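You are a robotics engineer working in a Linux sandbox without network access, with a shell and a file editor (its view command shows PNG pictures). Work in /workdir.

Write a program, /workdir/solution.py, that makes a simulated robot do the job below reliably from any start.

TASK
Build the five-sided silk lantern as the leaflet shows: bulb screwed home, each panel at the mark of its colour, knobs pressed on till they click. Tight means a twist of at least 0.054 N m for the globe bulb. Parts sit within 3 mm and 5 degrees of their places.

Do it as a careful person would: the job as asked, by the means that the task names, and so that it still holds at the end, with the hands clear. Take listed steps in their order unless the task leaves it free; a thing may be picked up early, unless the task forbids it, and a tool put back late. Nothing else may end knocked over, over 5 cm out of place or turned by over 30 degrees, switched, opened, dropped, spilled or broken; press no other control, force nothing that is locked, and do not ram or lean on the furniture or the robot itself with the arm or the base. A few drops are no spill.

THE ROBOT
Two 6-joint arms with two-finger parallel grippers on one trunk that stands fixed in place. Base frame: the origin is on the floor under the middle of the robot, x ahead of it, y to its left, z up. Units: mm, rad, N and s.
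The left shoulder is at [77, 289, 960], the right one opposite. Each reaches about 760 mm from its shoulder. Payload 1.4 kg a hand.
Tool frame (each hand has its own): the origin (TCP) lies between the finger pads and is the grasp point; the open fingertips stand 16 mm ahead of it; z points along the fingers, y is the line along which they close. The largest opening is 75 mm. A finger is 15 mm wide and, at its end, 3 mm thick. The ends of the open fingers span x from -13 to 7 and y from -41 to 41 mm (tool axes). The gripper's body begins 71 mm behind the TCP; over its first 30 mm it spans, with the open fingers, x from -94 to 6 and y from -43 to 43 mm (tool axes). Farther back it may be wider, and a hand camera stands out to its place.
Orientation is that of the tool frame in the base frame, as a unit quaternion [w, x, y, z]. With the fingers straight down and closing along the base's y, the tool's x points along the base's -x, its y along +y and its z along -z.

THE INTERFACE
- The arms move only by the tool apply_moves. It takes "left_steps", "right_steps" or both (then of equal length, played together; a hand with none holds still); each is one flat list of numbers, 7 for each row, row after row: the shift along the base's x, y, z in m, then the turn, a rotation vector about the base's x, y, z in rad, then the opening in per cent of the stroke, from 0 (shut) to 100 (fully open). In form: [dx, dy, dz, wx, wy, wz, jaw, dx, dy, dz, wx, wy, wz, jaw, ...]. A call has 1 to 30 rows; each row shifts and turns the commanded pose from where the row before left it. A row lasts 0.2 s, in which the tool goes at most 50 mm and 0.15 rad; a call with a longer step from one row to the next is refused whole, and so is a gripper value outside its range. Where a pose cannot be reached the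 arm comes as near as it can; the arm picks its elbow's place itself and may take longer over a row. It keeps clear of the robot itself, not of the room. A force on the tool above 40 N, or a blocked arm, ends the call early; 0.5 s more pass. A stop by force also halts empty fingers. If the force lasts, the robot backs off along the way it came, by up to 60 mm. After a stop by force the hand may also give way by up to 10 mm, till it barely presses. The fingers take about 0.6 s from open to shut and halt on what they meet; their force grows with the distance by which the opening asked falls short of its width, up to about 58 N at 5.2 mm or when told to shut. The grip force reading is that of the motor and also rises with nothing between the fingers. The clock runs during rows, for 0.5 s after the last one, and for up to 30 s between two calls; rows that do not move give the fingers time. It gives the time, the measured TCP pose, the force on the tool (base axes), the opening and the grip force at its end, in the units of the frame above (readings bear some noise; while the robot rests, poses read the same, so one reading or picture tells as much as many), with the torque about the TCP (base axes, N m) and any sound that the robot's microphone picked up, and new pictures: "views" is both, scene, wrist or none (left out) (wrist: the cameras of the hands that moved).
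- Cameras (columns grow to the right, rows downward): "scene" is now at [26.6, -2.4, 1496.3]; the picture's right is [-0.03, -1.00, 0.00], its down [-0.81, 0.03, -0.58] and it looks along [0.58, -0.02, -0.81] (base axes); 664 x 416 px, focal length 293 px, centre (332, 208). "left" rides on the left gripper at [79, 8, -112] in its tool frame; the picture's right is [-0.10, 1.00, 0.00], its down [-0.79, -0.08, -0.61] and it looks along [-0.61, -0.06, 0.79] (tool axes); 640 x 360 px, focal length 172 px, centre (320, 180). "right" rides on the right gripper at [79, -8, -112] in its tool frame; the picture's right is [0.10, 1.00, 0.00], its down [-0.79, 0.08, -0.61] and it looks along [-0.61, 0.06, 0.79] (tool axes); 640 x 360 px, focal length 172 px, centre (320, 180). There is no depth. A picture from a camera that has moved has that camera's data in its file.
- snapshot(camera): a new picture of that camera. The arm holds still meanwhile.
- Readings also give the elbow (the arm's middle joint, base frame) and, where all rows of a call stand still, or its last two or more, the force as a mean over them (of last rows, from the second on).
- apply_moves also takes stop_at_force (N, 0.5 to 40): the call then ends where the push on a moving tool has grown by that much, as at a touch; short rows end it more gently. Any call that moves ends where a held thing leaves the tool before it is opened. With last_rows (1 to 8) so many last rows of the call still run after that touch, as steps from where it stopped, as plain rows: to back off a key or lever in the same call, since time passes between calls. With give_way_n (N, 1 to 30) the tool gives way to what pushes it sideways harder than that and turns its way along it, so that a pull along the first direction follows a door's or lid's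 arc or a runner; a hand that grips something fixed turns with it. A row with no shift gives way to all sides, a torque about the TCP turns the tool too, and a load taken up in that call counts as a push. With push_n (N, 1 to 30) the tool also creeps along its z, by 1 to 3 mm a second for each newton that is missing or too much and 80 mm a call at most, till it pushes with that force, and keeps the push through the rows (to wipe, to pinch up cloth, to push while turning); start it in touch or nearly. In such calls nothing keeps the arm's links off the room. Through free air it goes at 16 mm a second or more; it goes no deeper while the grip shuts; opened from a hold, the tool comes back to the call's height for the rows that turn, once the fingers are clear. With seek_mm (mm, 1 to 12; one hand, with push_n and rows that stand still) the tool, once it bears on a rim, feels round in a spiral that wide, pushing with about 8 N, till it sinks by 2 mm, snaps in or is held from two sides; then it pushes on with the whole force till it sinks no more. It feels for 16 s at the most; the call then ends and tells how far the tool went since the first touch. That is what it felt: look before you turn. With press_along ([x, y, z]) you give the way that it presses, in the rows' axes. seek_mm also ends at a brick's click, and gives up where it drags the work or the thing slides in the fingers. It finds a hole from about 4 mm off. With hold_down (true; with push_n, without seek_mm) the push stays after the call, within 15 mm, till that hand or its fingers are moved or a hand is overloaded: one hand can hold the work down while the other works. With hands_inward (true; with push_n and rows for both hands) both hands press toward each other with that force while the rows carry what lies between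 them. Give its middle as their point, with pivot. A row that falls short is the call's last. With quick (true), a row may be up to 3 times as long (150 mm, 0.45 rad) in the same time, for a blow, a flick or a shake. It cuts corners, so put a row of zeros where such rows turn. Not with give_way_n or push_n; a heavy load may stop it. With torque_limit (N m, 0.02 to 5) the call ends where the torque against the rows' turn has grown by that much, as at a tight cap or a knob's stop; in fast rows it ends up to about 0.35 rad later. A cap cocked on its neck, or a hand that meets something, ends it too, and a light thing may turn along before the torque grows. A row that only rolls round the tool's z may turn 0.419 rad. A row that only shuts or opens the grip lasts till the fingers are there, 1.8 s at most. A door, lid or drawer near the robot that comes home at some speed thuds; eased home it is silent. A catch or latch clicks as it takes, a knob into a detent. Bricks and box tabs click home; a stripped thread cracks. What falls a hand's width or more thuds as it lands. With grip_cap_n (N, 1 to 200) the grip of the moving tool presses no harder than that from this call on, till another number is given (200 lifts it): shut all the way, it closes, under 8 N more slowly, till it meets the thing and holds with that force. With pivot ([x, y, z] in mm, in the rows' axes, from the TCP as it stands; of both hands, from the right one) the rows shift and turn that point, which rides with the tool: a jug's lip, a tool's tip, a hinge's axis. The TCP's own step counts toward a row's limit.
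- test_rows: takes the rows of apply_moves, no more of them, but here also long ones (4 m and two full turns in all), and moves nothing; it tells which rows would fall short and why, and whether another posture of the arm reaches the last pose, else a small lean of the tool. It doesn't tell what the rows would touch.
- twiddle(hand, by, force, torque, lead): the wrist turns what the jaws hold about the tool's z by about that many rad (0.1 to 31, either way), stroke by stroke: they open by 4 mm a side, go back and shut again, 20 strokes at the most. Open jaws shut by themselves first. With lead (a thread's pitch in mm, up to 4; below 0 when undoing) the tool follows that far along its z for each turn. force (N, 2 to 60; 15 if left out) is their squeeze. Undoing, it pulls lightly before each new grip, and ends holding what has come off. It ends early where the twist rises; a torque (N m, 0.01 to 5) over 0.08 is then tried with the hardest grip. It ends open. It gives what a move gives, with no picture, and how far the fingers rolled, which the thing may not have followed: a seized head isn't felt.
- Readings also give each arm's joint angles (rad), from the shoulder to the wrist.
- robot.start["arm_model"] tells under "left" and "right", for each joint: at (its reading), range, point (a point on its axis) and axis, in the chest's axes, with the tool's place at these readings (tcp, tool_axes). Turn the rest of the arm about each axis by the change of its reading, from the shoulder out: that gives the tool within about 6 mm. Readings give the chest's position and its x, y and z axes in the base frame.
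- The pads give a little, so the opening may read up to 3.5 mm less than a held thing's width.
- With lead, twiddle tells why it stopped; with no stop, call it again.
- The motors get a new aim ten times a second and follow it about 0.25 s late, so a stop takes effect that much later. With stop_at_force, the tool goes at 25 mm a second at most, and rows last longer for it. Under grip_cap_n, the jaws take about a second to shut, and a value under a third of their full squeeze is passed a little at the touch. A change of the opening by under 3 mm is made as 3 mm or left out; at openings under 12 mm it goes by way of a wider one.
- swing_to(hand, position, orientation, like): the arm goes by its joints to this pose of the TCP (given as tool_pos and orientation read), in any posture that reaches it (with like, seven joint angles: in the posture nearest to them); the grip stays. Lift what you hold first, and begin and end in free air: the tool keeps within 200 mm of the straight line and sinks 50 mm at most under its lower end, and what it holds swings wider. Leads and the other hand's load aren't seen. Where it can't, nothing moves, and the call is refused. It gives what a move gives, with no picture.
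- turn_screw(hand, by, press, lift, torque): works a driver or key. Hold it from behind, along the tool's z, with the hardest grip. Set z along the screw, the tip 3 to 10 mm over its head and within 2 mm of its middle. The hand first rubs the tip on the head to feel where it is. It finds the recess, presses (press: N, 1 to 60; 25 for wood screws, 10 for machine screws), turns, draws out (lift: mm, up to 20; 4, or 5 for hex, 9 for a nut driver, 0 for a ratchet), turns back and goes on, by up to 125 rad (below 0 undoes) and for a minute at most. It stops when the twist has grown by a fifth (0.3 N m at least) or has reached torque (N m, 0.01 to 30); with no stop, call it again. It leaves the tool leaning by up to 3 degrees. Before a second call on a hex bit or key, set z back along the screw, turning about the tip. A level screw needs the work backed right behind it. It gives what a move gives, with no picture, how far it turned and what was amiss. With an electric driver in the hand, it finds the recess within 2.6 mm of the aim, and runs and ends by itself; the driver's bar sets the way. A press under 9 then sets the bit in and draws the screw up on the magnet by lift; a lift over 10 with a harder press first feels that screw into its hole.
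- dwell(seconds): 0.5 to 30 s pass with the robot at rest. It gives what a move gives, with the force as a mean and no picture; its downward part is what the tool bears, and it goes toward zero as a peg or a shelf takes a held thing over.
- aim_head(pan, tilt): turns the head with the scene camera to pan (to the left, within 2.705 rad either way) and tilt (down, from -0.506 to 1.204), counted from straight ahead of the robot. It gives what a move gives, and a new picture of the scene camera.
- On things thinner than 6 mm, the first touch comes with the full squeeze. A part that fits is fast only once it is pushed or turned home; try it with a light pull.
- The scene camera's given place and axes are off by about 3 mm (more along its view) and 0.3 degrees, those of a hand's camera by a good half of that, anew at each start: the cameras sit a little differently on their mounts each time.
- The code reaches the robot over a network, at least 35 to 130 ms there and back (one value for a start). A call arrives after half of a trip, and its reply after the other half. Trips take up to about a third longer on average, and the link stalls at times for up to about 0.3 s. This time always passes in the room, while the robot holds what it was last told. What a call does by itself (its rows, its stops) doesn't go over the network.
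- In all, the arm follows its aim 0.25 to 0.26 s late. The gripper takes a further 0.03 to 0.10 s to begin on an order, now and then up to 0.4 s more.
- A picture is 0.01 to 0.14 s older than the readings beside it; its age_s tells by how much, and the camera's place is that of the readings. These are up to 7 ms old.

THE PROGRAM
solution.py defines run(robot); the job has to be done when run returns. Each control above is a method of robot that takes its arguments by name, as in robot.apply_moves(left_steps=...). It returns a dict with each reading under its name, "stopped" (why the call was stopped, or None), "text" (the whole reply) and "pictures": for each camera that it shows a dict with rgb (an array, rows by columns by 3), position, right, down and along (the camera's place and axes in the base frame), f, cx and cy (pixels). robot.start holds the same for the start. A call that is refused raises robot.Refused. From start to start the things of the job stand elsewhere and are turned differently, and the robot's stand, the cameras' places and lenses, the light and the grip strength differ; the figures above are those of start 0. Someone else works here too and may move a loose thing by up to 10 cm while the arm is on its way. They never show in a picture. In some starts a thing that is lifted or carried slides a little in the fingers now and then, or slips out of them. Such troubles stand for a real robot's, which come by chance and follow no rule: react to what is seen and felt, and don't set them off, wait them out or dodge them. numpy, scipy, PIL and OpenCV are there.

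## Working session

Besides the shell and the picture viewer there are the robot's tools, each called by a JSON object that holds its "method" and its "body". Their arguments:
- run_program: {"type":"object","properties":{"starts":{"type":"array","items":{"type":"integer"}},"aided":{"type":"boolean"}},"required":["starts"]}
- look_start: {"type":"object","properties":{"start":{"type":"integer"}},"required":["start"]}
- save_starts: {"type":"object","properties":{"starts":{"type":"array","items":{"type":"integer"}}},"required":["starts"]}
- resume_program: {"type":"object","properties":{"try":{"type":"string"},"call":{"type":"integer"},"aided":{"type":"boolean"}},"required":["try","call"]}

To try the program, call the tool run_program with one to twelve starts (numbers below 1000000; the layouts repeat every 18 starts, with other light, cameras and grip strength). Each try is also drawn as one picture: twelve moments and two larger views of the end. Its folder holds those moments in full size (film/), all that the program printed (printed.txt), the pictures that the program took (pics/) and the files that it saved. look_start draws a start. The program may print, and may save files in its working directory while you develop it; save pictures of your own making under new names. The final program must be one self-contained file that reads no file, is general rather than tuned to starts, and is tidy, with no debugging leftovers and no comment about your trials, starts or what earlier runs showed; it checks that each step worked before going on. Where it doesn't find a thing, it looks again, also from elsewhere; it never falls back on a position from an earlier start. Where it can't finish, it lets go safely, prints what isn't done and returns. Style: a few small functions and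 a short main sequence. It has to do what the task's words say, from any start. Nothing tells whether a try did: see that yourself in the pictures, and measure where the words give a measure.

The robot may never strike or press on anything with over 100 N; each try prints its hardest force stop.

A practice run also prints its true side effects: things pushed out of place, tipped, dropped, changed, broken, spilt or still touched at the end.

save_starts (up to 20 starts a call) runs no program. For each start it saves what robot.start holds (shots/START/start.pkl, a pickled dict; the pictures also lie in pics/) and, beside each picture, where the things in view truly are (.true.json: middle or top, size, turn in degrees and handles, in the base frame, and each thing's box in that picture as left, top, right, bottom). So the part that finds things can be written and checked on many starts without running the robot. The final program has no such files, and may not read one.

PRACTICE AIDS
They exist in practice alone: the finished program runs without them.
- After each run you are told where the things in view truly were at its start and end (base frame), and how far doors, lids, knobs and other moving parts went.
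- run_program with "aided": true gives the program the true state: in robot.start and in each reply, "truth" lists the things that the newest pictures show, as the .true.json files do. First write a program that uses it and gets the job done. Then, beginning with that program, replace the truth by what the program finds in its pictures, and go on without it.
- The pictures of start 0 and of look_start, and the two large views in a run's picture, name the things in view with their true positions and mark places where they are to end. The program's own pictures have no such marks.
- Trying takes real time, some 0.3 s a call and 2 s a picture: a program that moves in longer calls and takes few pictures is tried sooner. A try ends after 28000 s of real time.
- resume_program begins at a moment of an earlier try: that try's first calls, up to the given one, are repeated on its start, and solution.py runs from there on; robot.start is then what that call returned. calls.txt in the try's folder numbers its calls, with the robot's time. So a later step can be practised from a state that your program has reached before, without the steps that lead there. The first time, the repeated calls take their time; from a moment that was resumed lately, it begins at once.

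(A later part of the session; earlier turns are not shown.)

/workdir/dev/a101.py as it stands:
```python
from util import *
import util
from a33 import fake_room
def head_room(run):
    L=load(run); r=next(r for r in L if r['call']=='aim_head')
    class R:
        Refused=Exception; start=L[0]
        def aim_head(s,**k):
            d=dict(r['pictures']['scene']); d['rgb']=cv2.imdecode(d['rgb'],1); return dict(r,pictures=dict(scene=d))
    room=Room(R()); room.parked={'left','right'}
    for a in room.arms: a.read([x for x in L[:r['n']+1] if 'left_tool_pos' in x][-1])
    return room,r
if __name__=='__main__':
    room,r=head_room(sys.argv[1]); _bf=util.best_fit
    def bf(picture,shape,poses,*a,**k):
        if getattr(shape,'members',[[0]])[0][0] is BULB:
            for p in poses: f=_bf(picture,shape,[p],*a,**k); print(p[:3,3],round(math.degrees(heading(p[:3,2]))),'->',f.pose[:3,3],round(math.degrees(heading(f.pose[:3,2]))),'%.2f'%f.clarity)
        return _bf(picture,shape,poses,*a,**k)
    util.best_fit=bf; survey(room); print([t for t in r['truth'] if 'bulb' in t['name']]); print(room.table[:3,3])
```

```bash
cd /workdir; cat src/p5*.py src/p7*.py
```

```text
# ---------------------------------------------------------------- the room, and ways through it

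# Balls that cover an arm: the link that carries each, its centre there and its radius.
ARM_BALLS = np.array([[2, 10, 0, 20, 55], [2, 120, 0, 60, 40], [2, 185, 0, 60, 40], [3, 0, 0, 0, 42], [4, 48, 0, 0, 38], [4, -20, 0, 0, 34],
                      [6, -44, 0, -135, 38], [6, 35, 0, -122, 26], [6, 84, 0, -120, 28],
                      *[[6, x, y, -92, 24] for x in (-74, -44, -14) for y in (-28, 28)]])
# Sections of a finger: height in the tool frame, thickness, and where its back edge is.
FINGER = ((14.5, 3, -6), (8, 4.5, -9), (0, 6, -14), (-10, 8.5, -21), (-20, 12, -32), (-32, 17, -45), (-48, 23, -62))
# The robot keeps these wider balls off its trunk.
GUARD_BALLS = np.array([[3, 0, 0, 0, 50], [4, -15, 0, 0, 34], [6, 83, 0, -118, 30],
                        *[[6, x, sign * y, z, r] for sign in (-1, 1)
                          for x, y, z, r in ((-11, 39, -49, 34), (-70, 31, -65, 42), (0, 22, 14, 18))]])
TRUNK = Shape().body(box_corners((-300, 160), (-430, 430), (600, 860)))
for y in (-300, 300):
    TRUNK.body(np.r_[polygon(12, 58, 800), polygon(12, 58, 1015)] + [60, y, 0])


# How far a thing may be from where it is thought to be: mm and degrees, along and about its own level axes.
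FIRM, LOOSE, SEATED = (0.7, 0.7, 0.05, 0.02, 0.02, 0.4), (4, 4, 0.1, 0.05, 0.05, 2), (0.7, 0.7, 1.0, 1.2, 1.2, 0.5)
DRAGGED, ASKEW, ANY_SLIP = (4, 4, 2, 2.5, 2.5, 12), (2, 2, 4, 4, 4, 2), (5, 0.4, 5, 0.2, 4, 0.3)


class Thing:
    """Something in the room. It may stand on another thing; a part also has a kind, and is seated once built in."""

    def __init__(self, name, shape, pose, play=LOOSE, kind=None, on=None):
        self.name, self.shape, self.pose, self.play, self.kind, self.on = name, shape, pose, play, kind, on
        self.racked, self.seated, self.tumbled = on is not None, False, kind is BULBS
        self.unfound = self.origin = self.whereabouts

    @property
    def whereabouts(self):
        return self.pose, self.play, self.on

    @whereabouts.setter
    def whereabouts(self, values):
        self.pose, self.play, self.on = values

    @property
    def root(self):
        return self.on.root if self.on else self

    def doubt(self, play=None):
        return spread(play or self.play, upright(self.pose[:3, 3], heading(self.pose[:3, 1]) - math.pi / 2))


def arm_balls(opening, load=()):
    """Balls that cover an arm with its fingers, and the points of a load in the tool frame."""
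    fingers = [[6, x, sign * (opening + thick) / 2, z, thick / 2]
               for z, thick, back in FINGER for x in np.linspace(back, 6 - thick / 2, 3) for sign in (-1, 1)]
    return np.array([*ARM_BALLS, *fingers, *[[6, *point, 2] for point in load]])


def carried(arm, postures, balls, offsets):
    """Centres and radii of an arm's balls in these postures."""
    frames = np.stack(links(arm.side, postures + offsets[:6]), -3)[..., balls[:, 0].astype(int), :3, :]
    return np.einsum("...ij,...j", frames, np.c_[balls[:, 1:4], np.ones(len(balls))]) + offsets[6:], balls[:, 4]


def bulk(arm):
    """The room that an arm takes up, and needs for going down."""
    centres, radii = carried(arm, arm.q, arm_balls(arm.opening), arm.offsets)
    points = np.vstack([centres + (radii[:, None] + 28) * way for way in unit(box_corners(*[(-1, 0, 1)] * 3))])
    return Thing("arm", Shape().body(np.r_[points, points - 140 * UP]), np.eye(4))


class Room:
    """The two arms, of which one works while the other is parked or looks on, the loose things and the furniture."""

    def __init__(self, robot):
        self.robot, self.things, self.furniture, self.blanks = robot, [], [], []
        self.left, self.right = self.arms = Arm(robot, "left"), Arm(robot, "right")
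        self.left.other, self.right.other = self.right, self.left
        self.parked, self.watched, self.doubt = set(), None, np.zeros((24, 24))
        self.setbacks, self.random, self.placed = 0, np.random.default_rng(0), None

    def add(self, *details, **more):
        self.things.append(Thing(*details, **more))
        return self.things[-1]

    def family(self, thing):
        return [thing] + [rider for other in self.things if other.on is thing for rider in self.family(other)]

    def whole(self, thing, members=None):
        return Group(*[(member.shape, inv(thing.pose) @ member.pose) for member in members or self.family(thing)])

    def move(self, thing, pose):
        change = pose @ inv(thing.pose)
        for member in self.family(thing):
            member.pose = change @ member.pose

    def solids(self, *but, grow=0.7):
        """What may block a camera's view: the things and the hands."""
        hands = [gripper_shape(arm.opening + 1).solids(arm.pose, grow + 0.3) for arm in self.arms]
        return sum([thing.shape.solids(thing.pose, grow) for thing in self.things if thing not in but] + hands, [])

    def see(self, arm, thing, play=None):
        """Find a thing near its place in the hand's picture; a Kalman filter shares the surprise between it and the arms."""
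        if play or thing is not self.watched:
            self.watched, self.doubt = thing, block_diag(self.doubt[:18, :18], thing.doubt(play))
        self.doubt += block_diag(np.diag(np.r_[self.left.drift, self.right.drift]), 0.04 * thing.doubt())
        self.left.drift[:] = self.right.drift[:] = 0
        shows = np.hstack([-each.sway(thing.pose[:3, 3]) * (each is arm) for each in self.arms] + [np.eye(6)])
        firm = [member for member in self.family(thing) if member is thing or member.play[3] < 2.5]
        total, before = shows @ self.doubt @ shows.T, arm.pose
        fit = locate(arm.look(), self.solids(*firm), self.whole(thing, firm), thing.pose, total)
        if fit.good:
            gain = self.doubt @ shows.T @ np.linalg.inv(total)
            for each, change in zip(self.arms, np.split(gain[:18] @ twist_to(thing.pose, fit.pose), 2)):
                each.correct(change)
            self.doubt -= gain @ (total - fit.covariance) @ gain.T
            self.move(thing, arm.pose @ inv(before) @ fit.pose)
        return fit

    def see_held(self, arm, looker, slip):
        """Follow the held part's pose in the fingers; a jump is believed only where it suits the picture much better."""
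        part = arm.held
        scene, doubt = (looker.look(), self.solids(part)), spread(slip, arm.pose, part.pose)
        if part.kind is BULBS:
            twists = np.linspace(0, 1.5, 50)[:, None] * self.random.multivariate_normal(np.zeros(6), doubt, 50)
            fits = [Fit(*scene, BARE_BULB, part.pose, doubt, nudged(part.pose, twist), (3, 2, 1.5, 1.5)) for twist in twists]
        else:
            fits = [Fit(*scene, part.shape, part.pose, doubt / 12, reaches=(2.5, 2, 1.5)),
                    locate(*scene, part.shape, part.pose, doubt, tries=3)]
        fit = max(fits, key=lambda fit: fit.share - 0.04 * min(np.linalg.norm(twist_to(fit.pose, part.pose)), 3))
        found = fit.share > 0.35 and fit.count > 10
        if found:
            part.pose, arm.hold = fit.pose, inv(arm.pose) @ fit.pose
            arm.hold_doubt = np.linalg.inv(fit.information + np.linalg.inv(spread(ANY_SLIP, arm.pose, part.pose)))
        return found

    def clearance(self, arm, postures, opening, load=(), but=(), also=()):
        """For each posture, the gap between the arm and all else; the fingertips may come down to the table."""
        centres, radii = carried(arm, postures, arm_balls(opening, load), arm.offsets)
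        gaps = centres[..., 2] - TABLE + np.where(radii < 4, 12, 0)
        for thing in (*self.things, *self.furniture, *also):
            if thing not in but and thing is not arm.held:
                gaps = np.minimum(gaps, thing.shape.distance(thing.pose, centres))
        guards, widths = carried(arm, postures, GUARD_BALLS, np.zeros(9))
        return np.minimum((gaps - radii).min(-1), (TRUNK.distance(np.eye(4), guards) - widths).min(-1))

    def cost(self, arm, tools, opening, care=4.0, **obstacles):
        """How awkward tool poses are: leaning, near a joint's limit or near things; infinite where impossible.

        A little chance after a setback keeps the next try from being just the same."""
        postures, lean = arm.posture(tools), 1 + tools[..., 2, 2]
        cost = lean + (1.7 * lean) ** 6 + (0.06 / np.maximum(leeway(postures) - 0.05, 1e-6)) ** 2
        fair = cost < 6
        if fair.any():
            cost[fair] += (care / np.maximum(self.clearance(arm, postures[fair], opening, **obstacles), 1e-6)) ** 2
        return np.where(fair & (cost < 12), cost + 0.15 * self.setbacks * self.random.random(cost.shape), np.inf)

    def waypoints(self, arm, ends):
        """Batches of postures to pass through: first some above and behind both ends, then ever wider scattered ones."""
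        clear = [inverse(arm.side, raised(pose, rise) @ shift(z=-back)) for pose in forward(arm.side, ends)
                 for rise in (0, 60, 130, 200) for back in (0, 80)]
        clear += [end - [0, rise, 0, 0, 0, 0] for end in ends for rise in (0.15, 0.3, 0.5)]
        yield np.array([[swing, *q[1:]] for q in clear for swing in ends[:, 0]])
        for scatter in (0.12, 0.25, 0.4, 0.6):
            yield ends[0] + self.random.uniform(-0.1, 1.1, (100, 1)) * (ends[1] - ends[0]) + self.random.normal(0, scatter, (100, 6))

    def route(self, arm, goal, margin):
        """Postures that lead to the goal posture past everything, from a roadmap that is checked as needed."""
        load = place(arm.hold, arm.held.shape.filling()) if arm.held else ()
        opening = max(arm.opening, 0 if arm.held else arm.jaw)
        also = [bulk(arm.other)]
        nodes = ends = np.array([arm.q, goal])
        at_ends, blocked = self.clearance(arm, ends, opening, load, also=also) - 1.5, set()

        def free(postures):
            allowed = (at_ends + 2.5 * margin * np.abs(postures[:, None] - ends).max(-1)).min(1)
            return self.clearance(arm, postures, opening, load, also=also) > np.minimum(allowed, margin)

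        for fresh in self.waypoints(arm, ends) if leeway(goal) > 0 and at_ends[1] > -1.5 else ():
            nodes = np.r_[nodes, fresh[(leeway(fresh) > 0.05) & free(fresh)]]
            lengths = np.linalg.norm((nodes[:, None] - nodes) * [1, 1, 1, 0.5, 0.5, 0.25], axis=2) + 0.15
            for _ in range(80):
                tolls = 0.1 * np.bincount([node for edge in blocked for node in edge], minlength=len(nodes))
                for a, b in blocked:
                    lengths[a, b] = lengths[b, a] = np.inf
                before, path = dijkstra(lengths + tolls, indices=1, return_predecessors=True)[1], [0]
                while path[-1] != 1 and before[path[-1]] >= 0:
                    path.append(before[path[-1]])
                if path[-1] != 1:
                    break
                bad = [(a, b) for a, b in zip(path, path[1:])
                       if not free(np.linspace(nodes[a], nodes[b], int(lengths[a, b] / 0.025))).all()]
                if not bad:
                    return nodes[path[1:]]
                blocked.update(bad)
        return None

    def go(self, arm, pose, jaw=None):
        """Take the tool to a pose in free air, with the other arm out of the way."""
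        self.park(arm.other)
        self.travel(arm, pose, jaw)

    def park(self, arm):
        if arm.name not in self.parked:
            self.travel(arm, hand_pose((225, 470 * arm.side, 990), 0))
            self.parked.add(arm.name)

    def travel(self, arm, pose, jaw=None):
        arm.jaw, arm.way_out, goal = arm.jaw if jaw is None else jaw, None, arm.posture(pose)
        arm.anchor()
        for margin in (16.0, 8.0):
            path = self.route(arm, goal, margin)
            if path is not None:
                self.parked.discard(arm.name)
                return arm.follow([q for q in path for _ in range(2)][:-1])
        raise Setback("no way for the %s arm" % arm.name)


# ---------------------------------------------------------------- choosing an arm and a grasp

STAND_OFF, CLOSE, HOVER, DETOUR = 55.0, 38.0, 28.0, 2.5
Move = namedtuple("Move", "cost arm grasp start end")


def in_lantern(pose):
    return pose[2, 3] > TABLE + DECK - 3


def in_hand(room, part):
    return any(arm.held is part for arm in room.arms)


def lift_from(pose, kind):
    """How far a part has to rise to come clear of where it stands."""
    return kind.entry + 8 if in_lantern(pose) else kind.lift


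def holding_costs(room, arm, part, poses, grasps):
    """How awkward it is to take or leave a part, for each of its poses and each grasp; the trunk should not hide it."""
    kind, tools, lift = part.kind, poses[:, None] @ grasps, lift_from(poses[0], part.kind)
    eyes = place(tools @ shift(z=-CLOSE), arm.mount[:3, 3])
    costs = 3.0 * hidden(eyes.reshape(-1, 3), poses[0, :3, 3], TRUNK.solids(np.eye(4))).reshape(tools.shape[:2])
    yielding = [panel for panel in room.panels if kind is SILKS and not panel.seated]
    for poses, opening, most in ((raised(tools, lift), kind.width, np.inf), (tools, kind.opening, np.inf),
                                 (tools, kind.width, np.inf), (tools @ shift(z=-STAND_OFF), kind.opening, np.inf),
                                 (raised(tools, lift + 20), kind.width, 3.0)):
        fair = np.isfinite(costs)
        costs[fair] += np.minimum(room.cost(arm, poses[fair], opening, but=[part, *yielding]), most) / 4
    return costs


def best_move(room, part, start, ends):
    """The least awkward way to take a part from its pose to one of the ends in one grasp, or in the one it is held in."""
    moves, kind, holders = [], part.kind, [arm for arm in room.arms if arm.held is part and start is part.pose]
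    ends = (np.reshape(ends, (-1, 1, 4, 4)) @ kind.turns).reshape(-1, 4, 4)
    for arm in holders or [arm for arm in room.arms if arm.held in (None, part)]:
        grasps = inv(arm.hold)[None] if holders else kind.grasps
        picks = np.zeros((1, 1)) if holders else holding_costs(room, arm, part, start @ kind.turns, grasps)
        puts = holding_costs(room, arm, part, ends, grasps)
        costs = picks.min(0) + puts.min(0)
        k = costs.argmin()
        moves.append(Move(costs[k], arm, grasps[k], start @ kind.turns[picks[:, k].argmin()], ends[puts[:, k].argmin()]))
    return min(moves, key=lambda move: move.cost)


def vacant(room, host, seats):
    taken = [thing.pose[:3, 3] for thing in room.things if thing.seated]
    return [at for at in seats if np.linalg.norm(taken - (host.pose @ at)[:3, 3], axis=1).min() > 6]


def stops(room, part, toppled=False):
    """Poses in which a part can be left to be taken anew: a panel between other posts, a post turned where it stands,
    anything else on open table between the arms."""
    if part.kind is SILKS:
        return [room.base.pose @ at for at in vacant(room, room.base, [side(k) for k in range(5)])]
    if part.kind is POSTS:
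        return [part.pose @ turn(2, rad(angle)) for angle in (-90, -60, 60, 90) if part.on]
    points, chosen = box_corners(range(230, 580, 20), range(-160, 500, 20), [TABLE]), []
    gaps = table_gaps(room, points, [part]) - np.ptp(part.shape.corners) / 2
    costs = np.hypot(points[:, 0], np.abs(points[:, 1]) + 300) - 4 * np.minimum(gaps, 45)
    for k in costs.argsort():
        if gaps[k] > 10 and all(np.linalg.norm(points[k] - other) > 90 for other in chosen):
            chosen.append(points[k])
    rest = AWAY @ LYING_KNOB if toppled else part.unfound[0]
    rest = shift(*-place(rest, np.mean(part.shape.corners, 0))[:2]) @ rest
    return [upright((*point[:2], 0), rad(yaw)) @ rest
            for point in chosen[:4] for yaw in range(0, 360, 60 if rest[2, 2] < 0.9 else 360)]


def next_move(room, part, seats):
    """The move to a seat if one grasp will do, else the move to a stop on the way.

    A knob that has toppled, or may have on its pin, is stood on the table first, and a grasp that has failed time and
    again is given up."""
    toppled = part.kind is KNOBS and part.pose[2, 2] < 0.5
    to_table = toppled or part.kind is KNOBS and part.on is not None and room.setbacks > 1
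    seats = stops(room, part) if to_table else seats
    direct = best_move(room, part, part.pose, seats)
    ways = [(direct.cost + 10 * (in_hand(room, part) and room.setbacks % 4 == 3), direct)]
    for stop in stops(room, part, toppled) if ways[0][0] > DETOUR + 1 else []:
        first = best_move(room, part, part.pose, stop)
        ways.append((DETOUR + first.cost + best_move(room, part, stop, seats).cost, first))
    cost, move = min(ways, key=lambda way: way[0])
    if cost == np.inf:
        raise Setback("no grasp takes the %s to its place" % part.name, None if move.arm.held else part)
    return move, move is direct and not to_table


def imagine(room, gone, added):
    """The room without some things and with some others, to plan in."""
    then = copy.copy(room)
    then.things = [thing for thing in room.things if thing not in gone] + added
    return then


def crowded(room, pose):
    """The knobs that the finished lantern, in this pose, would keep the hands from."""
    then = imagine(room, room.things, [Thing("lantern", LANTERN, pose)])
    return [knob for knob in room.knobs if near(knob.pose, pose, 260, 360) and all(
        holding_costs(then, arm, knob, knob.pose @ KNOBS.turns, KNOBS.grasps).min() > 0.7 for arm in room.arms)]


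def mark(room, panel):
    return side(room.marks.index(panel.name.split()[0]))


def panel_costs(room, pose):
    """How awkward it would be to set each panel, with the base in this pose and the posts in it."""
    then = imagine(room, room.posts, [Thing("post", POST, pose @ corner(k)) for k in range(5)])
    return [best_move(then, panel, panel.pose, pose @ mark(room, panel)).cost for panel in room.panels]


def slides(room, facing):
    """Costs and ends of the free slides that leave the base at this angle to the right shoulder, best first.

    The right arm should reach all the base's sides, and the left all its corners."""
    here, shares = room.base.pose[:3, 3], np.linspace(0.2, 1, 9)
    edge = np.vstack([np.linspace(*polygon(5, 106)[[k - 1, k]], 9) for k in range(5)])
    points = box_corners(range(280, 560, 8), range(-220, 120, 8), [TABLE])
    points = np.r_[[here], points[table_gaps(room, points, [room.base]) > 65]]
    right, left = (np.linalg.norm(points[:, :2] - shoulder(side)[:2], axis=1) for side in (-1, 1))
    costs = np.maximum(right - 345, 0) + 0.7 * np.maximum(left - 510, 0) + 0.1 * np.linalg.norm(points - here, axis=1)
    for point, cost in zip(points[costs.argsort()], np.sort(costs)):
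        swing = wrapped(heading(shoulder(-1) - point) + facing - heading(room.base.pose[:3, 0]))
        if abs(swing) < rad(105):
            poses = np.array([nudged(room.base.pose, share * np.r_[point - here, 0, 0, swing]) for share in shares])
            gaps = table_gaps(room, place(poses, edge), [room.base], overhang=20).min(1)
            if np.all(gaps > 12 * shares):
                yield cost / 50 + abs(swing), poses[-1]


def work_place(room):
    """Where the base is best slid to. An arm cannot lean towards a side that lies square to it, so none may."""
    def awkwardness(option):
        cost, pose = option
        panels = [panel_costs(room, pose @ turn(2, rad(off))) for off in (-3, 0, 3)]
        return cost + np.minimum(panels, 12).sum() / 2 + len(crowded(room, pose))

    options = [(6.0, room.base.pose)]
    for k, angle in itertools.product(range(5), (-25.5, -20, 20, 25.5)):
        options += itertools.islice(slides(room, k * FIFTH + rad(angle)), 1)
    return min(options, key=awkwardness)[1]
```

```bash
cd /workdir; cat tmp/s0.txt tmp/s1.txt | cut -c1-220; cat dev/a102.py; cat dev/a97.py; grep -h "Trying again" runs/05[0-4]_start*/printed.txt | sed 's/^[0-9. ]*//' | sort | uniq -c | sort -rn | head -40
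```

```text
050:1 bas 0.66/6 rin 0.82/11 pan 0.19/8 pos 0.40/8 bul 0.46/5 knobs 0.85 0.81 0.79 0.72 0.64 [7, 5, 6] 57s
050:29 bas 0.52/1 rin 0.79/7 pan 0.16/2 pos 0.34/1 bul 0.75/0 knobs 0.88 0.80 0.76 0.76 0.74 [1, 2, 0] 58s
052:36 bas 0.44/7 rin 0.67/5 pan 0.15/9 pos 0.36/10 bul 0.74/9 knobs 0.81 0.80 0.75 0.71 0.67 [3, 6, 4] 58s
052:41 bas 0.59/2 rin 0.65/8 pan 0.17/2 pos 0.30/2 bul 0.50/2 knobs 0.80 0.78 0.72 0.71 0.53 [1, 1, 2] 57s
052:47 bas 0.50/1 rin 0.75/6 pan 0.17/4 pos 0.38/0 bul 0.88/4 knobs 0.71 0.71 0.70 0.68 0.62 [2, 2, 2] 56s
052:50 bas 0.59/6 rin 0.78/11 pan 0.16/5 pos 0.30/7 bul 0.75/8 knobs 0.72 0.70 0.65 0.65 0.42 [6, 5, 6] 59s
053:54 bas 0.48/4 rin 0.61/12 pan 0.12/2 pos 0.31/4 bul 0.55/1 knobs 0.47 0.46 0.40 0.39 0.35 [3, 3, 3] 54s
053:57 bas 0.55/3 rin 0.68/10 pan 0.16/5 pos 0.39/5 bul 0.68/2 knobs 0.89 0.80 0.74 0.70 0.68 [2, 3, 1] 57s
053:60 bas 0.64/4 rin 0.86/13 pan 0.22/2 pos 0.37/3 bul 0.87/2 knobs 0.73 0.71 0.70 0.68 0.65 [3, 4, 3] 61s
053:63 bas 0.57/5 rin 0.72/14 pan 0.17/3 pos 0.31/7 bul 0.71/5 knobs 0.78 0.78 0.72 0.65 0.64 [5, 5, 6] 59s
053:66 bas 0.69/4 rin 0.68/14 pan 0.11/3 pos 0.26/4 bul 0.82/7 knobs 0.81 0.74 0.71 0.71 0.50 [5, 5, 5] 57s
050:13 bas 0.60/2 rin 0.73/8 pan 0.20/4 pos 0.22/2 bul 0.76/1 knobs 0.65 0.55 0.53 0.43 0.46 [2, 2, 2] 57s
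050:4 bas 0.57/1 rin 0.78/9 pan 0.16/3 pos 0.24/1 bul 0.68/3 knobs 0.65 0.61 0.63 0.47 0.58 [1, 2, 1] 58s
052:38 bas 0.54/2 rin 0.80/10 pan 0.19/0 pos 0.29/0 bul 0.45/3 knobs 0.75 0.74 0.75 0.71 0.68 [3, 3, 2] 58s
052:44 bas 0.62/5 rin 0.80/4 pan 0.23/9 pos 0.35/7 bul 0.79/1 knobs 0.73 0.73 0.73 0.62 0.52 [4, 5, 3] 58s
052:48 bas 0.69/4 rin 0.75/5 pan 0.13/4 pos 0.34/5 bul 0.79/3 knobs 0.79 0.79 0.76 0.64 0.58 [3, 3, 2] 55s
052:52 bas 0.59/4 rin 0.73/7 pan 0.17/6 pos 0.37/5 bul 0.60/1 knobs 0.83 0.80 0.78 0.78 0.73 [1, 2, 1] 57s
053:55 bas 0.56/2 rin 0.71/7 pan 0.19/6 pos 0.33/4 bul 0.45/2 knobs 0.67 0.66 0.57 0.53 0.51 [2, 1, 1] 52s
053:58 bas 0.59/7 rin 0.71/17 pan 0.16/8 pos 0.29/5 bul 0.58/10 knobs 0.76 0.68 0.80 0.64 0.56 [6, 8, 7] 56s
053:61 bas 0.61/4 rin 0.81/9 pan 0.18/2 pos 0.46/3 bul 0.74/8 knobs 0.80 0.77 0.76 0.73 0.73 [6, 7, 6] 61s
053:64 bas 0.61/2 rin 0.74/6 pan 0.16/4 pos 0.36/3 bul 0.43/3 knobs 0.61 0.61 0.60 0.48 0.40 [3, 3, 3] 58s
053:67 bas 0.63/3 rin 0.71/11 pan 0.18/4 pos 0.26/3 bul 0.69/4 knobs 0.75 0.69 0.61 0.59 0.59 [3, 3, 4] 58s
053:71 bas 0.62/10 rin 0.79/19 pan 0.14/7 pos 0.36/12 bul 0.71/9 knobs 0.79 0.74 0.70 0.69 0.68 [9, 9, 9] 55s
from util import *
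import util
from a101 import head_room
runs=[f.split('/')[2] for f in sorted(glob.glob('../runs/05[0234]_start*/log.pkl'))][int(sys.argv[1])::2]
for d in runs:
    run=d[:3]+':'+d[9:]; room,r=head_room(run); T=r['truth']; cl={}
    _sp=util.spot
    def sp(room,th,pic): f=_sp(room,th,pic); cl[id(th)]=f.clarity; return f
    util.spot=sp; util.search=lambda *a: None; t=time.time(); survey(room); util.spot=_sp; out=[]
    for th in room.things:
        if th.on: continue
        c={'base':[10.13,0,30],'ring':[0,0,5],'bulb':[0,0,32.5]}.get(th.name,[0,0,0]); key=th.name
        if key in('base','bulb','ring'):
            tt=[x for x in T if key in x['name'] and (key!='bulb' or 'globe' in x['name'])]
            e=min([np.linalg.norm(place(th.pose@s,np.array(c,float))[:2]-x['centre'][:2]) for x in tt for s in (spins(5) if key=='base' else spins(1))] or [-1])
        elif 'rack' in key:
            tt=[x['centre'][:2] for x in T if key.split()[0] in x['name']]; e=np.linalg.norm(np.mean(tt,0)-th.pose[:2,3]) if len(tt)==5 else -1
        else: continue
        out.append('%s %.2f/%d%s'%(key[:3],cl[id(th)],e,'!!' if e>22 else ''))
    kn=[x['centre'][:2] for x in T if 'ball knob' in x['name']]
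    print(run,*out,'knobs',*['%.2f'%cl[id(k)] for k in room.knobs],[int(min(np.linalg.norm(k.pose[:2,3]-c) for k in room.knobs)) for c in kn],'%.0fs'%(time.time()-t),flush=True)
import glob,re,pickle
for f in sorted(glob.glob('../runs/05*_start*/say.txt')):
    L=open(f).read().split('\n'); on=False; last=None; take=''; out=[]
    for l in L:
        if 'TAKE bulb' in l: take=' '.join(l.split()[3:9]); on=True; k=0
        if on and ' aimed ' in l: last=l; k+=1
        if on and ('see bulb' in l and last): 
            n=int(last.split()[0]); out.append((take,k,n,' '.join(last.split()[2:8]),' '.join(l.split()[4:5]))); on=False; last=None
    if out:
        Lg=pickle.load(open(f.replace('say.txt','log.pkl'),'rb'))
        for take,k,n,a,s in out:
            t=[t for r in Lg if r['n']<=n and r.get('truth') for t in r['truth'] if 'bulb' in t['name']]
            print(f.split('/')[2],take,'aims',k,a,s,'tilt',t[-1]['tilt'] if t else None,t[-1]['centre'][2] if t else None)
     59 Trying again, as no way for the left arm
     16 Trying again, as the ring is not where it was
     16 Trying again, as injected
     11 Trying again, as the fingers missed the blue panel
     11 Trying again, as no grasp takes the blue panel to its place
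     10 Trying again, as the post is not where it was
      9 Trying again, as the knob is not where it was
      7 Trying again, as the knob is not home
      6 Trying again, as the bulb is not where it was
      4 Trying again, as no grasp takes the bulb to its place
      3 Trying again, as the bulb has turned in the fingers
      2 Trying again, as the right arm was stopped: stopped in row 7 (right hand): the held thing left the tool; the commanded pose is now the measured one
      2 Trying again, as the right arm was stopped: stopped in row 11 (right hand): the held thing left the tool; the commanded pose is now the measured one
      2 Trying again, as the right arm was stopped: out of reach
      2 Trying again, as the base is not where it was
      1 Trying again, as the right arm was stopped: stopped in row 9 (right hand): the force on the tool passed its limit at 40 N (the readings are from after the stop); the c
      1 Trying again, as the right arm was stopped: stopped in row 8 (right hand): the held thing left the tool; the commanded pose is now the measured one
      1 Trying again, as the right arm was stopped: stopped in row 6 (right hand): the held thing left the tool; the commanded pose is now the measured one
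      1 Trying again, as the right arm was stopped: stopped in row 3 (right hand): the force on the tool passed its limit at 40 N (the readings are from after the stop); the c
      1 Trying again, as the post rack is not where it was
      1 Trying again, as the left arm was stopped: stopped in row 5 (left hand): the held thing left the tool; the commanded pose is now the measured one
      1 Trying again, as the left arm was stopped: stopped in row 11 (left hand): the held thing left the tool; the commanded pose is now the measured one
      1 Trying again, as the left arm was stopped: stopped in row 10 (left hand): the held thing left the tool; the commanded pose is now the measured one
      1 Trying again, as the left arm was stopped: out of reach
      1 Trying again, as the fingers missed the knob
      1 Trying again, as the bulb is not home
      1 Trying again, as nothing bears the knob
      1 Trying again, as no way for the right arm
      1 Trying again, as no grasp takes the knob to its place
```

```bash
cd /workdir; cat dev/x0.py; cat dev/e20.py; cat dev/e22.py; cat dev/mk.sh; cat dev/util.py
```

```text
# ---- experiment helpers
import sys,pickle,io,base64,zlib,time,traceback
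np.set_printoptions(precision=1,suppress=True,linewidth=200)
LOG=[]; CUR={}
DEG=np.array([1,1,1,57.3,57.3,57.3])
def fmt(v): return '['+' '.join('%.1f'%x for x in v)+']'
TXT=[]
def say(*a,loud=False):
    TXT.append(' '.join(map(str,(CUR['robot'].n,*a))))
    if loud: print(TXT[-1][:200] if 'Traceback' not in TXT[-1] else TXT[-1])
class Rec:
    """robot wrapper that logs"""
    def __init__(s,robot): s._r=robot; s.start=robot.start; s.Refused=robot.Refused; s.n=0; s.truth=robot.start.get('truth'); LOG.append(dict(robot.start,call='start',n=0)); CUR['robot']=s
    def __getattr__(s,k):
        f=getattr(s._r,k)
        def g(**kw):
            r=f(**kw); s.n+=1
            if r.get('truth'): s.truth=r['truth']
            e=dict(r,call=k,n=s.n,kw={a:b for a,b in kw.items() if 'steps' not in a})
            e['pictures']={c:dict(p,rgb=cv2.imencode('.png',np.asarray(p['rgb'],np.uint8))[1]) for c,p in r['pictures'].items()}
            LOG.append(e)
            extra=[l for l in r['text'].split('\n') if l and not l.startswith(('time','left_','right_','chest','head','left joints','right joints','stops so far'))]
            if r.get('stopped') or (extra and k not in('snapshot','aim_head')): say('  [%s]'%k,r.get('stopped') or '',*extra,loud=True)
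            return r
        return g
def things(T,name): return [t for t in T or [] if name in t['name']]
def truth_base(t): return upright(t['centre'],rad(t['yaw']+90))@shift(-10.13,0,-30)
def save(): pickle.dump(LOG,open('log.pkl','wb')); open('say.txt','w').write('\n'.join(TXT)+'\n')
def guard(f):
    def run(robot):
        try: f(Rec(robot))
        except Setback as e: say('SETBACK',e,[f.name for f in traceback.extract_tb(e.__traceback__) if f.name not in('g','run')],loud=True)
        except Exception: say(traceback.format_exc()[-1000:],loud=True)
        finally: save()
    return run
_locate=locate; _fi=Fit.__init__
def _fi2(s,*a,**k): _fi(s,*a,**k); CUR.setdefault('fits',[]).append(s); del CUR['fits'][:-8]
Fit.__init__=_fi2
def locate(pic,oth,shape,expected,cov,*a,**k):
    f=_locate(pic,oth,shape,expected,cov,*a,**k); CUR['fit']=(f,[(pic,oth)],shape,expected); CUR['cov']=cov; return f
_pi=Picture.__init__
def _pi2(s,data):
    _pi(s,data); s.entry=next((r for r in reversed(LOG) if r['pictures']),None)
Picture.__init__=_pi2
def _logfit(tag,own=None):
    f,views,shape,E=CUR['fit']; names={id(v):k for k,v in _named().items()}
    for pic,oth in views:
        e=pic.entry
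        e.setdefault('fits',[]).append((tag,pic.pixels(shape.outline(f.pose,pic.eye,oth)[0]),pic.pixels(shape.outline(E,pic.eye,oth)[0]))); e['cam']=pic.pose.copy()
        e.setdefault('refit',[]).append(dict(tag=tag,members=[(names.get(id(m)),at) for m,at in getattr(shape,'members',[(shape,np.eye(4))])],E=E,cov=CUR['cov'],others=[o.astype(np.float32) for o in oth],cam=pic.pose.copy(),pose=f.pose,share=f.share,count=f.count,mates=[p.entry['n'] for p,_ in views]))
    d=twist_to(E,f.pose) if own is None else twist_to(inv(own)@E,inv(own)@f.pose)
    say('   ',tag,'%d/%.2f'%(f.count,f.share),fmt(d*DEG),'' if f.good else 'BAD')
_see,_held=Room.see,Room.see_held
def see(s,arm,thing,*a,**k):
    r=_see(s,arm,thing,*a,**k); _logfit(arm.name[0]+' see '+thing.name); return r
def see_held(s,arm,looker,*a,**k):
    CUR['fits']=[]; r=_held(s,arm,looker,*a,**k)
    if r: CUR['fit']=(min(CUR['fits'],key=lambda f:np.abs(f.pose-arm.pose@arm.hold).sum()),*CUR['fit'][1:])
    _logfit(looker.name[0]+' held '+arm.held.name,arm.pose); return r
Room.see,Room.see_held=see,see_held
def wrap(name,before=None,after=None,owner=None):
    f=getattr(owner,name) if owner else globals()[name]
    def g(*a,**k):
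        if before: before(*a,**k)
        r=f(*a,**k)
        if after: after(r,*a,**k)
        return r
    setattr(owner,name,g) if owner else globals().__setitem__(name,g)
lean=lambda P: round(math.degrees(math.acos(np.clip(-P[2,2],-1,1))))
wrap('take',lambda room,part,m: say('HOLDING' if m.arm.held else 'TAKE',part.name,m.arm.name,'cost %.1f'%m.cost,'lean',lean(m.start@m.grasp),lean(m.end@m.grasp),fmt(m.start[:3,3])),lambda r,room,part,m: say('  gripped',m.arm.opening,fmt(twist_to(inv(m.grasp),m.arm.hold)*DEG),'F',fmt(m.arm.force)))
def relp(arm,seat,tag):
    t=twist_to(np.eye(4),inv(seat)@arm.pose@arm.hold)*DEG; say('  ',tag,fmt(t),'F',fmt(seat[:3,:3].T@arm.force),'o',arm.opening); return t[2]
wrap('enter',lambda room,arm,host,at,*a: CUR.__setitem__('seat',lambda: host.pose@at))
def _rel(tag): return lambda r,arm,*a,**k: relp(arm,CUR['seat'](),tag) if arm.held and CUR.get('seat') is not None else None
wrap('glide',None,_rel('glide'),Arm); wrap('stir',None,_rel('STIR'),Arm); wrap('bear',None,_rel('bear'),Arm); wrap('dip',None,_rel('dip'),Arm); wrap('settle',None,_rel('settle'),Arm)
wrap('let_go',lambda *a,**k: CUR.__setitem__('seat',None))
_follow=Arm.follow
def follow(s,postures,push=0.0,**k):
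    q0,a0=s.q,s.aim
    try: _follow(s,postures,push,**k)
    finally: LOG[-1]['follow']=dict(arm=s.name,q0=q0,aim0=a0,goal=np.array(postures),aim=s.aim,q=s.q,push=push,force=s.force,held=s.held and s.held.name)
Arm.follow=follow
def _named():
    out={k:v for k,v in globals().items() if isinstance(v,(Shape,Kind))}
    for k,v in list(globals().items()):
        if isinstance(v,dict) and k.isupper() and k!='CUR': out.update({(k,c):s for c,s in v.items() if isinstance(s,Shape)})
    return out
def checkpoint(room,tag):
    names={id(v):k for k,v in _named().items()}; names[id(room.robot)]='robot'
    if LOG[-1]['call']=='snapshot': room.left.read(room.robot.dwell(seconds=0.5))
    class P(pickle.Pickler):
        def persistent_id(s,o):
            if isinstance(o,type) and o.__name__ in globals() and globals()[o.__name__] is o and o.__module__==Room.__module__: return ('class',o.__name__)
            if isinstance(o,dict) and 'pictures' in o: return 'reply'
            if isinstance(o,Picture): return 'none'
            return names.get(id(o))
    buf=io.BytesIO(); P(buf).dump(room); LOG[-1].setdefault('ck',{})[tag]=(room.robot.n,base64.b85encode(zlib.compress(buf.getvalue()))); say('CHECKPOINT',tag)
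def restore(robot):
    named=_named(); named.update(robot=robot,reply=robot.start,none=None)
    class U(pickle.Unpickler):
        def persistent_load(s,k): return globals()[k[1]] if k[0]=='class' else named[k]
    robot.n=STATE[0]; LOG[0]['n']=robot.n
    return U(io.BytesIO(zlib.decompress(base64.b85decode(STATE[1])))).load()
def report(room,key):
    T=room.robot.truth; b=things(T,'base')
    if not b: return
    B=truth_base(b[0])
    say('   truth',*['%s %s y%d t%s;'%(t['name'].split()[0 if 'panel' in t['name'] else -1],fmt(place(inv(B),np.array(t['centre']))),wrapped(t['yaw']-b[0]['yaw']-90,360),t.get('tilt')) for t in things(T,key) if np.linalg.norm(np.array(t['centre'][:2])-B[:2,3])<110])

_print=print
def print(*a):
    e=sys.exc_info()[1]
    if a[0]=='Trying again, as': say('SETBACK',e,[f.name for f in traceback.extract_tb(e.__traceback__) if f.name not in('g','run','persist')])
    if a[0].startswith('Giving up'): say('SETBACK FINAL',e,[f.name for f in traceback.extract_tb(e.__traceback__) if f.name not in('g','run','persist')])
    _print(*[str(x)[:150] if a[0]=='Trying again, as' else x for x in a])
_travel=Room.travel
def travel(s,arm,pose,jaw=None):
    try: _travel(s,arm,pose,jaw)
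    except Setback as e:
        if 'no way' in str(e): g=arm.posture(pose); say('NOWAY',fmt(arm.q*57.3),fmt(g*57.3),'leeway %.2f'%leeway(g),fmt(s.clearance(arm,np.array([arm.q,g]),arm.opening,place(arm.hold,arm.held.shape.filling()) if arm.held else ())))
        raise
Room.travel=travel
wrap('look_on',None,lambda r,room,arm: say('  witness at',fmt(place(inv(arm.held.pose)@arm.other.pose,arm.other.mount[:3,3])),'lean',lean(arm.other.pose)))
wrap('calibrate',None,lambda r,arm: say('  calibrate',arm.name,CUR['fit'][0].count,'%.2f'%CUR['fit'][0].share,fmt(twist_to(np.eye(4),inv(arm.pose)@CUR['fit'][0].pose)*DEG)),Arm)
wrap('feel_table',lambda arm: CUR.__setitem__('z',arm.offsets[8]),lambda r,arm: say('  table felt dz %.1f'%(arm.offsets[8]-CUR['z']),'F',fmt(arm.force)))
wrap('spot',None,lambda r,room,thing,pic: say('  spot',thing.name,fmt(r.pose[:3,3]),'%.2f'%r.clarity))
def _after(r,room,f):
    if f.__name__.startswith(('set','screw','place')): report(room,f.__name__.split('_')[1])
    checkpoint(room,'s%d'%CUR.setdefault('k',0)); CUR['k']+=1
    if f is place_base: say('  slid off by',fmt(twist_to(CUR['goal'],room.base.pose)*DEG),fmt(panel_costs(room,room.base.pose)))
    if f in (get_bearings,read_colours): say(room.marks,[p.name for p in room.panels])
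    if f is stand_down: say('ALL DONE' if all(k.seated for k in room.knobs) else 'STOOD DOWN')
wrap('screwing_plan',None,lambda r,room: say('  screw',r[0].name,*r[1:]))
wrap('work_place',None,lambda r,room: (CUR.__setitem__('goal',r),say('  work place',fmt(r[:3,3]),fmt(twist_to(room.base.pose,r)*DEG),fmt(panel_costs(room,r)))))
wrap('size_up',lambda room,b: CUR.__setitem__('b',b.pose),lambda r,room,b: say('  size_up',fmt(twist_to(CUR['b'],b.pose)*DEG)))
wrap('take_aim',None,lambda r,room,arm,*a,**k: relp(arm,CUR['seat'](),'aimed') if CUR.get('seat') else None)
wrap('persist',None,_after)
run=guard(run)
def _after(r,room,f):
    if f.__name__.startswith(('set','screw','place')): report(room,f.__name__.split('_')[1])
    checkpoint(room,'s%d'%CUR.setdefault('k',0)); CUR['k']+=1
    if f is place_base: say('  slid off by',fmt(twist_to(CUR['goal'],room.base.pose)*DEG),fmt(panel_costs(room,room.base.pose)))
    if f in (get_bearings,read_colours): say(room.marks,[p.name for p in room.panels])
    if f is stand_down: say('ALL DONE' if all(k.seated for k in room.knobs) else 'STOOD DOWN')
wrap('screwing_plan',None,lambda r,room: say('  screw',r[0].name,*r[1:]))
wrap('work_place',None,lambda r,room: (CUR.__setitem__('goal',r),say('  work place',fmt(r[:3,3]),fmt(twist_to(room.base.pose,r)*DEG),fmt(panel_costs(room,r)))))
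wrap('size_up',lambda room,b: CUR.__setitem__('b',b.pose),lambda r,room,b: say('  size_up',fmt(twist_to(CUR['b'],b.pose)*DEG)))
wrap('take_aim',None,lambda r,room,arm,*a,**k: relp(arm,CUR['seat'](),'aimed') if CUR.get('seat') else None)
wrap('persist',None,_after)

_go=Room.go
def go(s,arm,pose,jaw=None):
    if arm.held and arm.held.name=='knob' and s.ring.seated and s.setbacks==0:
        CUR['kc']=CUR.get('kc',0)+1
        if CUR['kc'] in (2,4):
            _go(s,arm,raised(arm.pose,60)); say('INJECT drop',fmt(arm.pose[:3,3]),loud=True); arm.grip(34); raise Setback('injected')
    _go(s,arm,pose,jaw)
Room.go=go
run=guard(run)
#!/bin/bash
# mk.sh eN [run tag]
cd /workdir; cat src/p*.py dev/x0.py dev/$1.py > solution.py
if [ -n "$2" ]; then python - "$2" "$3" >> solution.py <<'PY'
import sys,pickle,glob
n,_,st=sys.argv[1].partition(':')
for r in pickle.load(open(glob.glob(f'/workdir/runs/{int(n):03d}_start{st or "*"}/log.pkl')[0],'rb')):
    if sys.argv[2] in r.get('ck',{}): s=r['ck'][sys.argv[2]]
print('STATE=',repr(s)); print('resume at call',s[0],file=sys.stderr)
PY
fi
python -c "import ast;ast.parse(open('solution.py').read())"
import sys,glob,pickle,os,json,time
_src=''.join(open(f).read() for f in sorted(glob.glob('/workdir/src/p*.py')))
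exec(compile(_src,'src','exec'))
np.set_printoptions(precision=2,suppress=True,linewidth=180)
def overlay(pic,items,sc=3,box=None,gamma=0.7,rad=6):
    im=cv2.resize((255*(pic.rgb[:,:,::-1]/255.)**gamma).astype(np.uint8),None,fx=sc,fy=sc,interpolation=cv2.INTER_CUBIC)
    for k,P in enumerate(items):
        if isinstance(P,tuple): P=P[0].outline(P[1],pic.eye,P[2] if len(P)>2 else ())[0]
        for u in pic.pixels(np.array(P,float).reshape(-1,3)):
            if np.all(np.abs(u)<5000): cv2.circle(im,tuple(((u+.5)*sc*8-4).astype(int)),rad,[(0,255,0),(0,0,255),(255,255,0),(255,0,255)][k%4],-1,cv2.LINE_AA,3)
    if box is not None: box=[int(max(b,0)) for b in box]; im=im[box[1]*sc:box[3]*sc,box[0]*sc:box[2]*sc]
    return im
def sheet(ims,cols,name='/workdir/tmp/a.png'):
    H=max(i.shape[0] for i in ims); W=max(i.shape[1] for i in ims); rows=(len(ims)+cols-1)//cols
    g=np.zeros((rows*H,cols*W,3),np.uint8)
    for k,i in enumerate(ims): g[k//cols*H:k//cols*H+i.shape[0],k%cols*W:k%cols*W+i.shape[1]]=i
    cv2.imwrite(name,g)
def load(n):
    n,_,s=str(n).partition(':'); return pickle.load(open(glob.glob(f'/workdir/runs/{int(n):03d}_start{s or "*"}/log.pkl')[0],'rb'))
def truth_base(t): return upright(t['centre'],rad(t['yaw']+90))@shift(-10.13,0,-30)
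def shots(n):
    out=[]
    last={}
    for r in load(n):
        last.update({k:v for k,v in r.items() if k.endswith('opening')})
        if 'cam' in r:
            p=Picture(r['pictures'][r['arm']]); p.pose=r['cam']; p.r=r; p.tool=r['tool']; p.occ=gripper_shape(last[r['arm']+'_opening']).solids(r['tool'],1.0); out.append(p)
    return out
def fitparams(fn,par,views,free,reaches=(3,2,1.5,1.5,1.2,1.2),sig=(3,3,3,2,2,2),verbose=True):
    """views: list of [pic, pose, others]; poses are refitted (weak prior); par dict; free names"""
    n=len(free); exp=[v[1].copy() for v in views]
    for reach in reaches:
        H=np.eye(n)*1e-2; g=np.zeros(n); keepers=[]; tot=0; ok=0; ss=0
        S=fn(**par); Sd=[fn(**{**par,k:par[k]+1e-3}) for k in free]
        for v,e in zip(views,exp):
            pic,P,oth=v; pts,tan,lay=S.outline(P,pic.eye,oth); px,nr=pic.outward(pts,tan); keep=pic.contains(px)
            D=[]
            for s in Sd:
                p2=s.outline(P,pic.eye,oth)[0]
                if len(p2)!=len(pts):
                    from scipy.spatial import cKDTree; p2=p2[cKDTree(p2).query(pts)[1]]
                D.append((((pic.pixels(p2)-px)*nr).sum(1)/1e-3).clip(-20,20))
            D=np.array(D).T[keep]
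            f=Fit.__new__(Fit); f.pose=P; A,gap,ql,_=f.measure(pic,oth,S,reach); A=A[:,:6]
            w=(ql>0.08)/(1+(gap/(0.4*reach))**2)**2/0.25
            pr=np.linalg.inv(spread(sig)); Hpp=A.T*w@A+pr; bp=A.T@(w*gap)+pr@twist_to(P,e); Hpd=A.T*w@D
            Hi=np.linalg.inv(Hpp); H+=D.T*w@D-Hpd.T@Hi@Hpd; g+=D.T@(w*gap)-Hpd.T@Hi@bp; keepers.append((Hi,bp,Hpd))
            good=(ql>0.08)&(np.abs(gap)<0.6); tot+=len(gap); ok+=good.sum(); ss+=(gap[good]**2).sum()
        d=np.linalg.solve(H,g)
        for k,x in zip(free,d): par[k]+=x
        for v,(Hi,bp,Hpd) in zip(views,keepers): v[1]=nudged(v[1],Hi@(bp-Hpd@d))
    if verbose: print({k:(round(float(par[k]),2),round(float(s),2)) for k,s in zip(free,np.sqrt(np.diag(np.linalg.inv(H))))},ok,tot,round((ss/max(ok,1))**.5,2))
    return par
def probe(pic,pts):
    px=pic.pixels(np.array(pts,float)).round().astype(int); return np.array(tones(cv2.blur(pic.rgb,(3,3))[px[:,1],px[:,0]])).T

def picture_of(r,cam=None):
    d=dict(list(r['pictures'].values())[0]); d['rgb']=cv2.imdecode(d['rgb'],1); p=Picture(d)
    if cam is not None: p.pose=cam
    return p
def cases(run,key=''):
    for r in load(run):
        for c in r.get('refit',[]):
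            if key in c['tag']:
                get=lambda n: globals()[n] if isinstance(n,str) else globals()[n[0]][n[1]]
                yield dict(c,n=r['n'],pic=picture_of(r,c['cam']),shape=Group(*[(get(n),at) for n,at in c['members']]),others=[o.astype(float) for o in c['others']],truth=r.get('truth'))
if os.path.exists('/workdir/tmp/a.png'): os.remove('/workdir/tmp/a.png')
def ck_room(run,tag):
    import io,zlib,base64
    L=load(run); st=[r['ck'][tag] for r in L if tag in r.get('ck',{})][-1]
    named={k:v for k,v in globals().items() if isinstance(v,(Shape,Kind))}; named.update({('PANELS',c):s for c,s in PANELS.items()}); named.update(robot=None,reply=None,none=None)
    class U(pickle.Unpickler):
        def persistent_load(s,k): return globals()[k[1]] if k[0]=='class' else named[k]
    return U(io.BytesIO(zlib.decompress(base64.b85decode(st[1])))).load()
```

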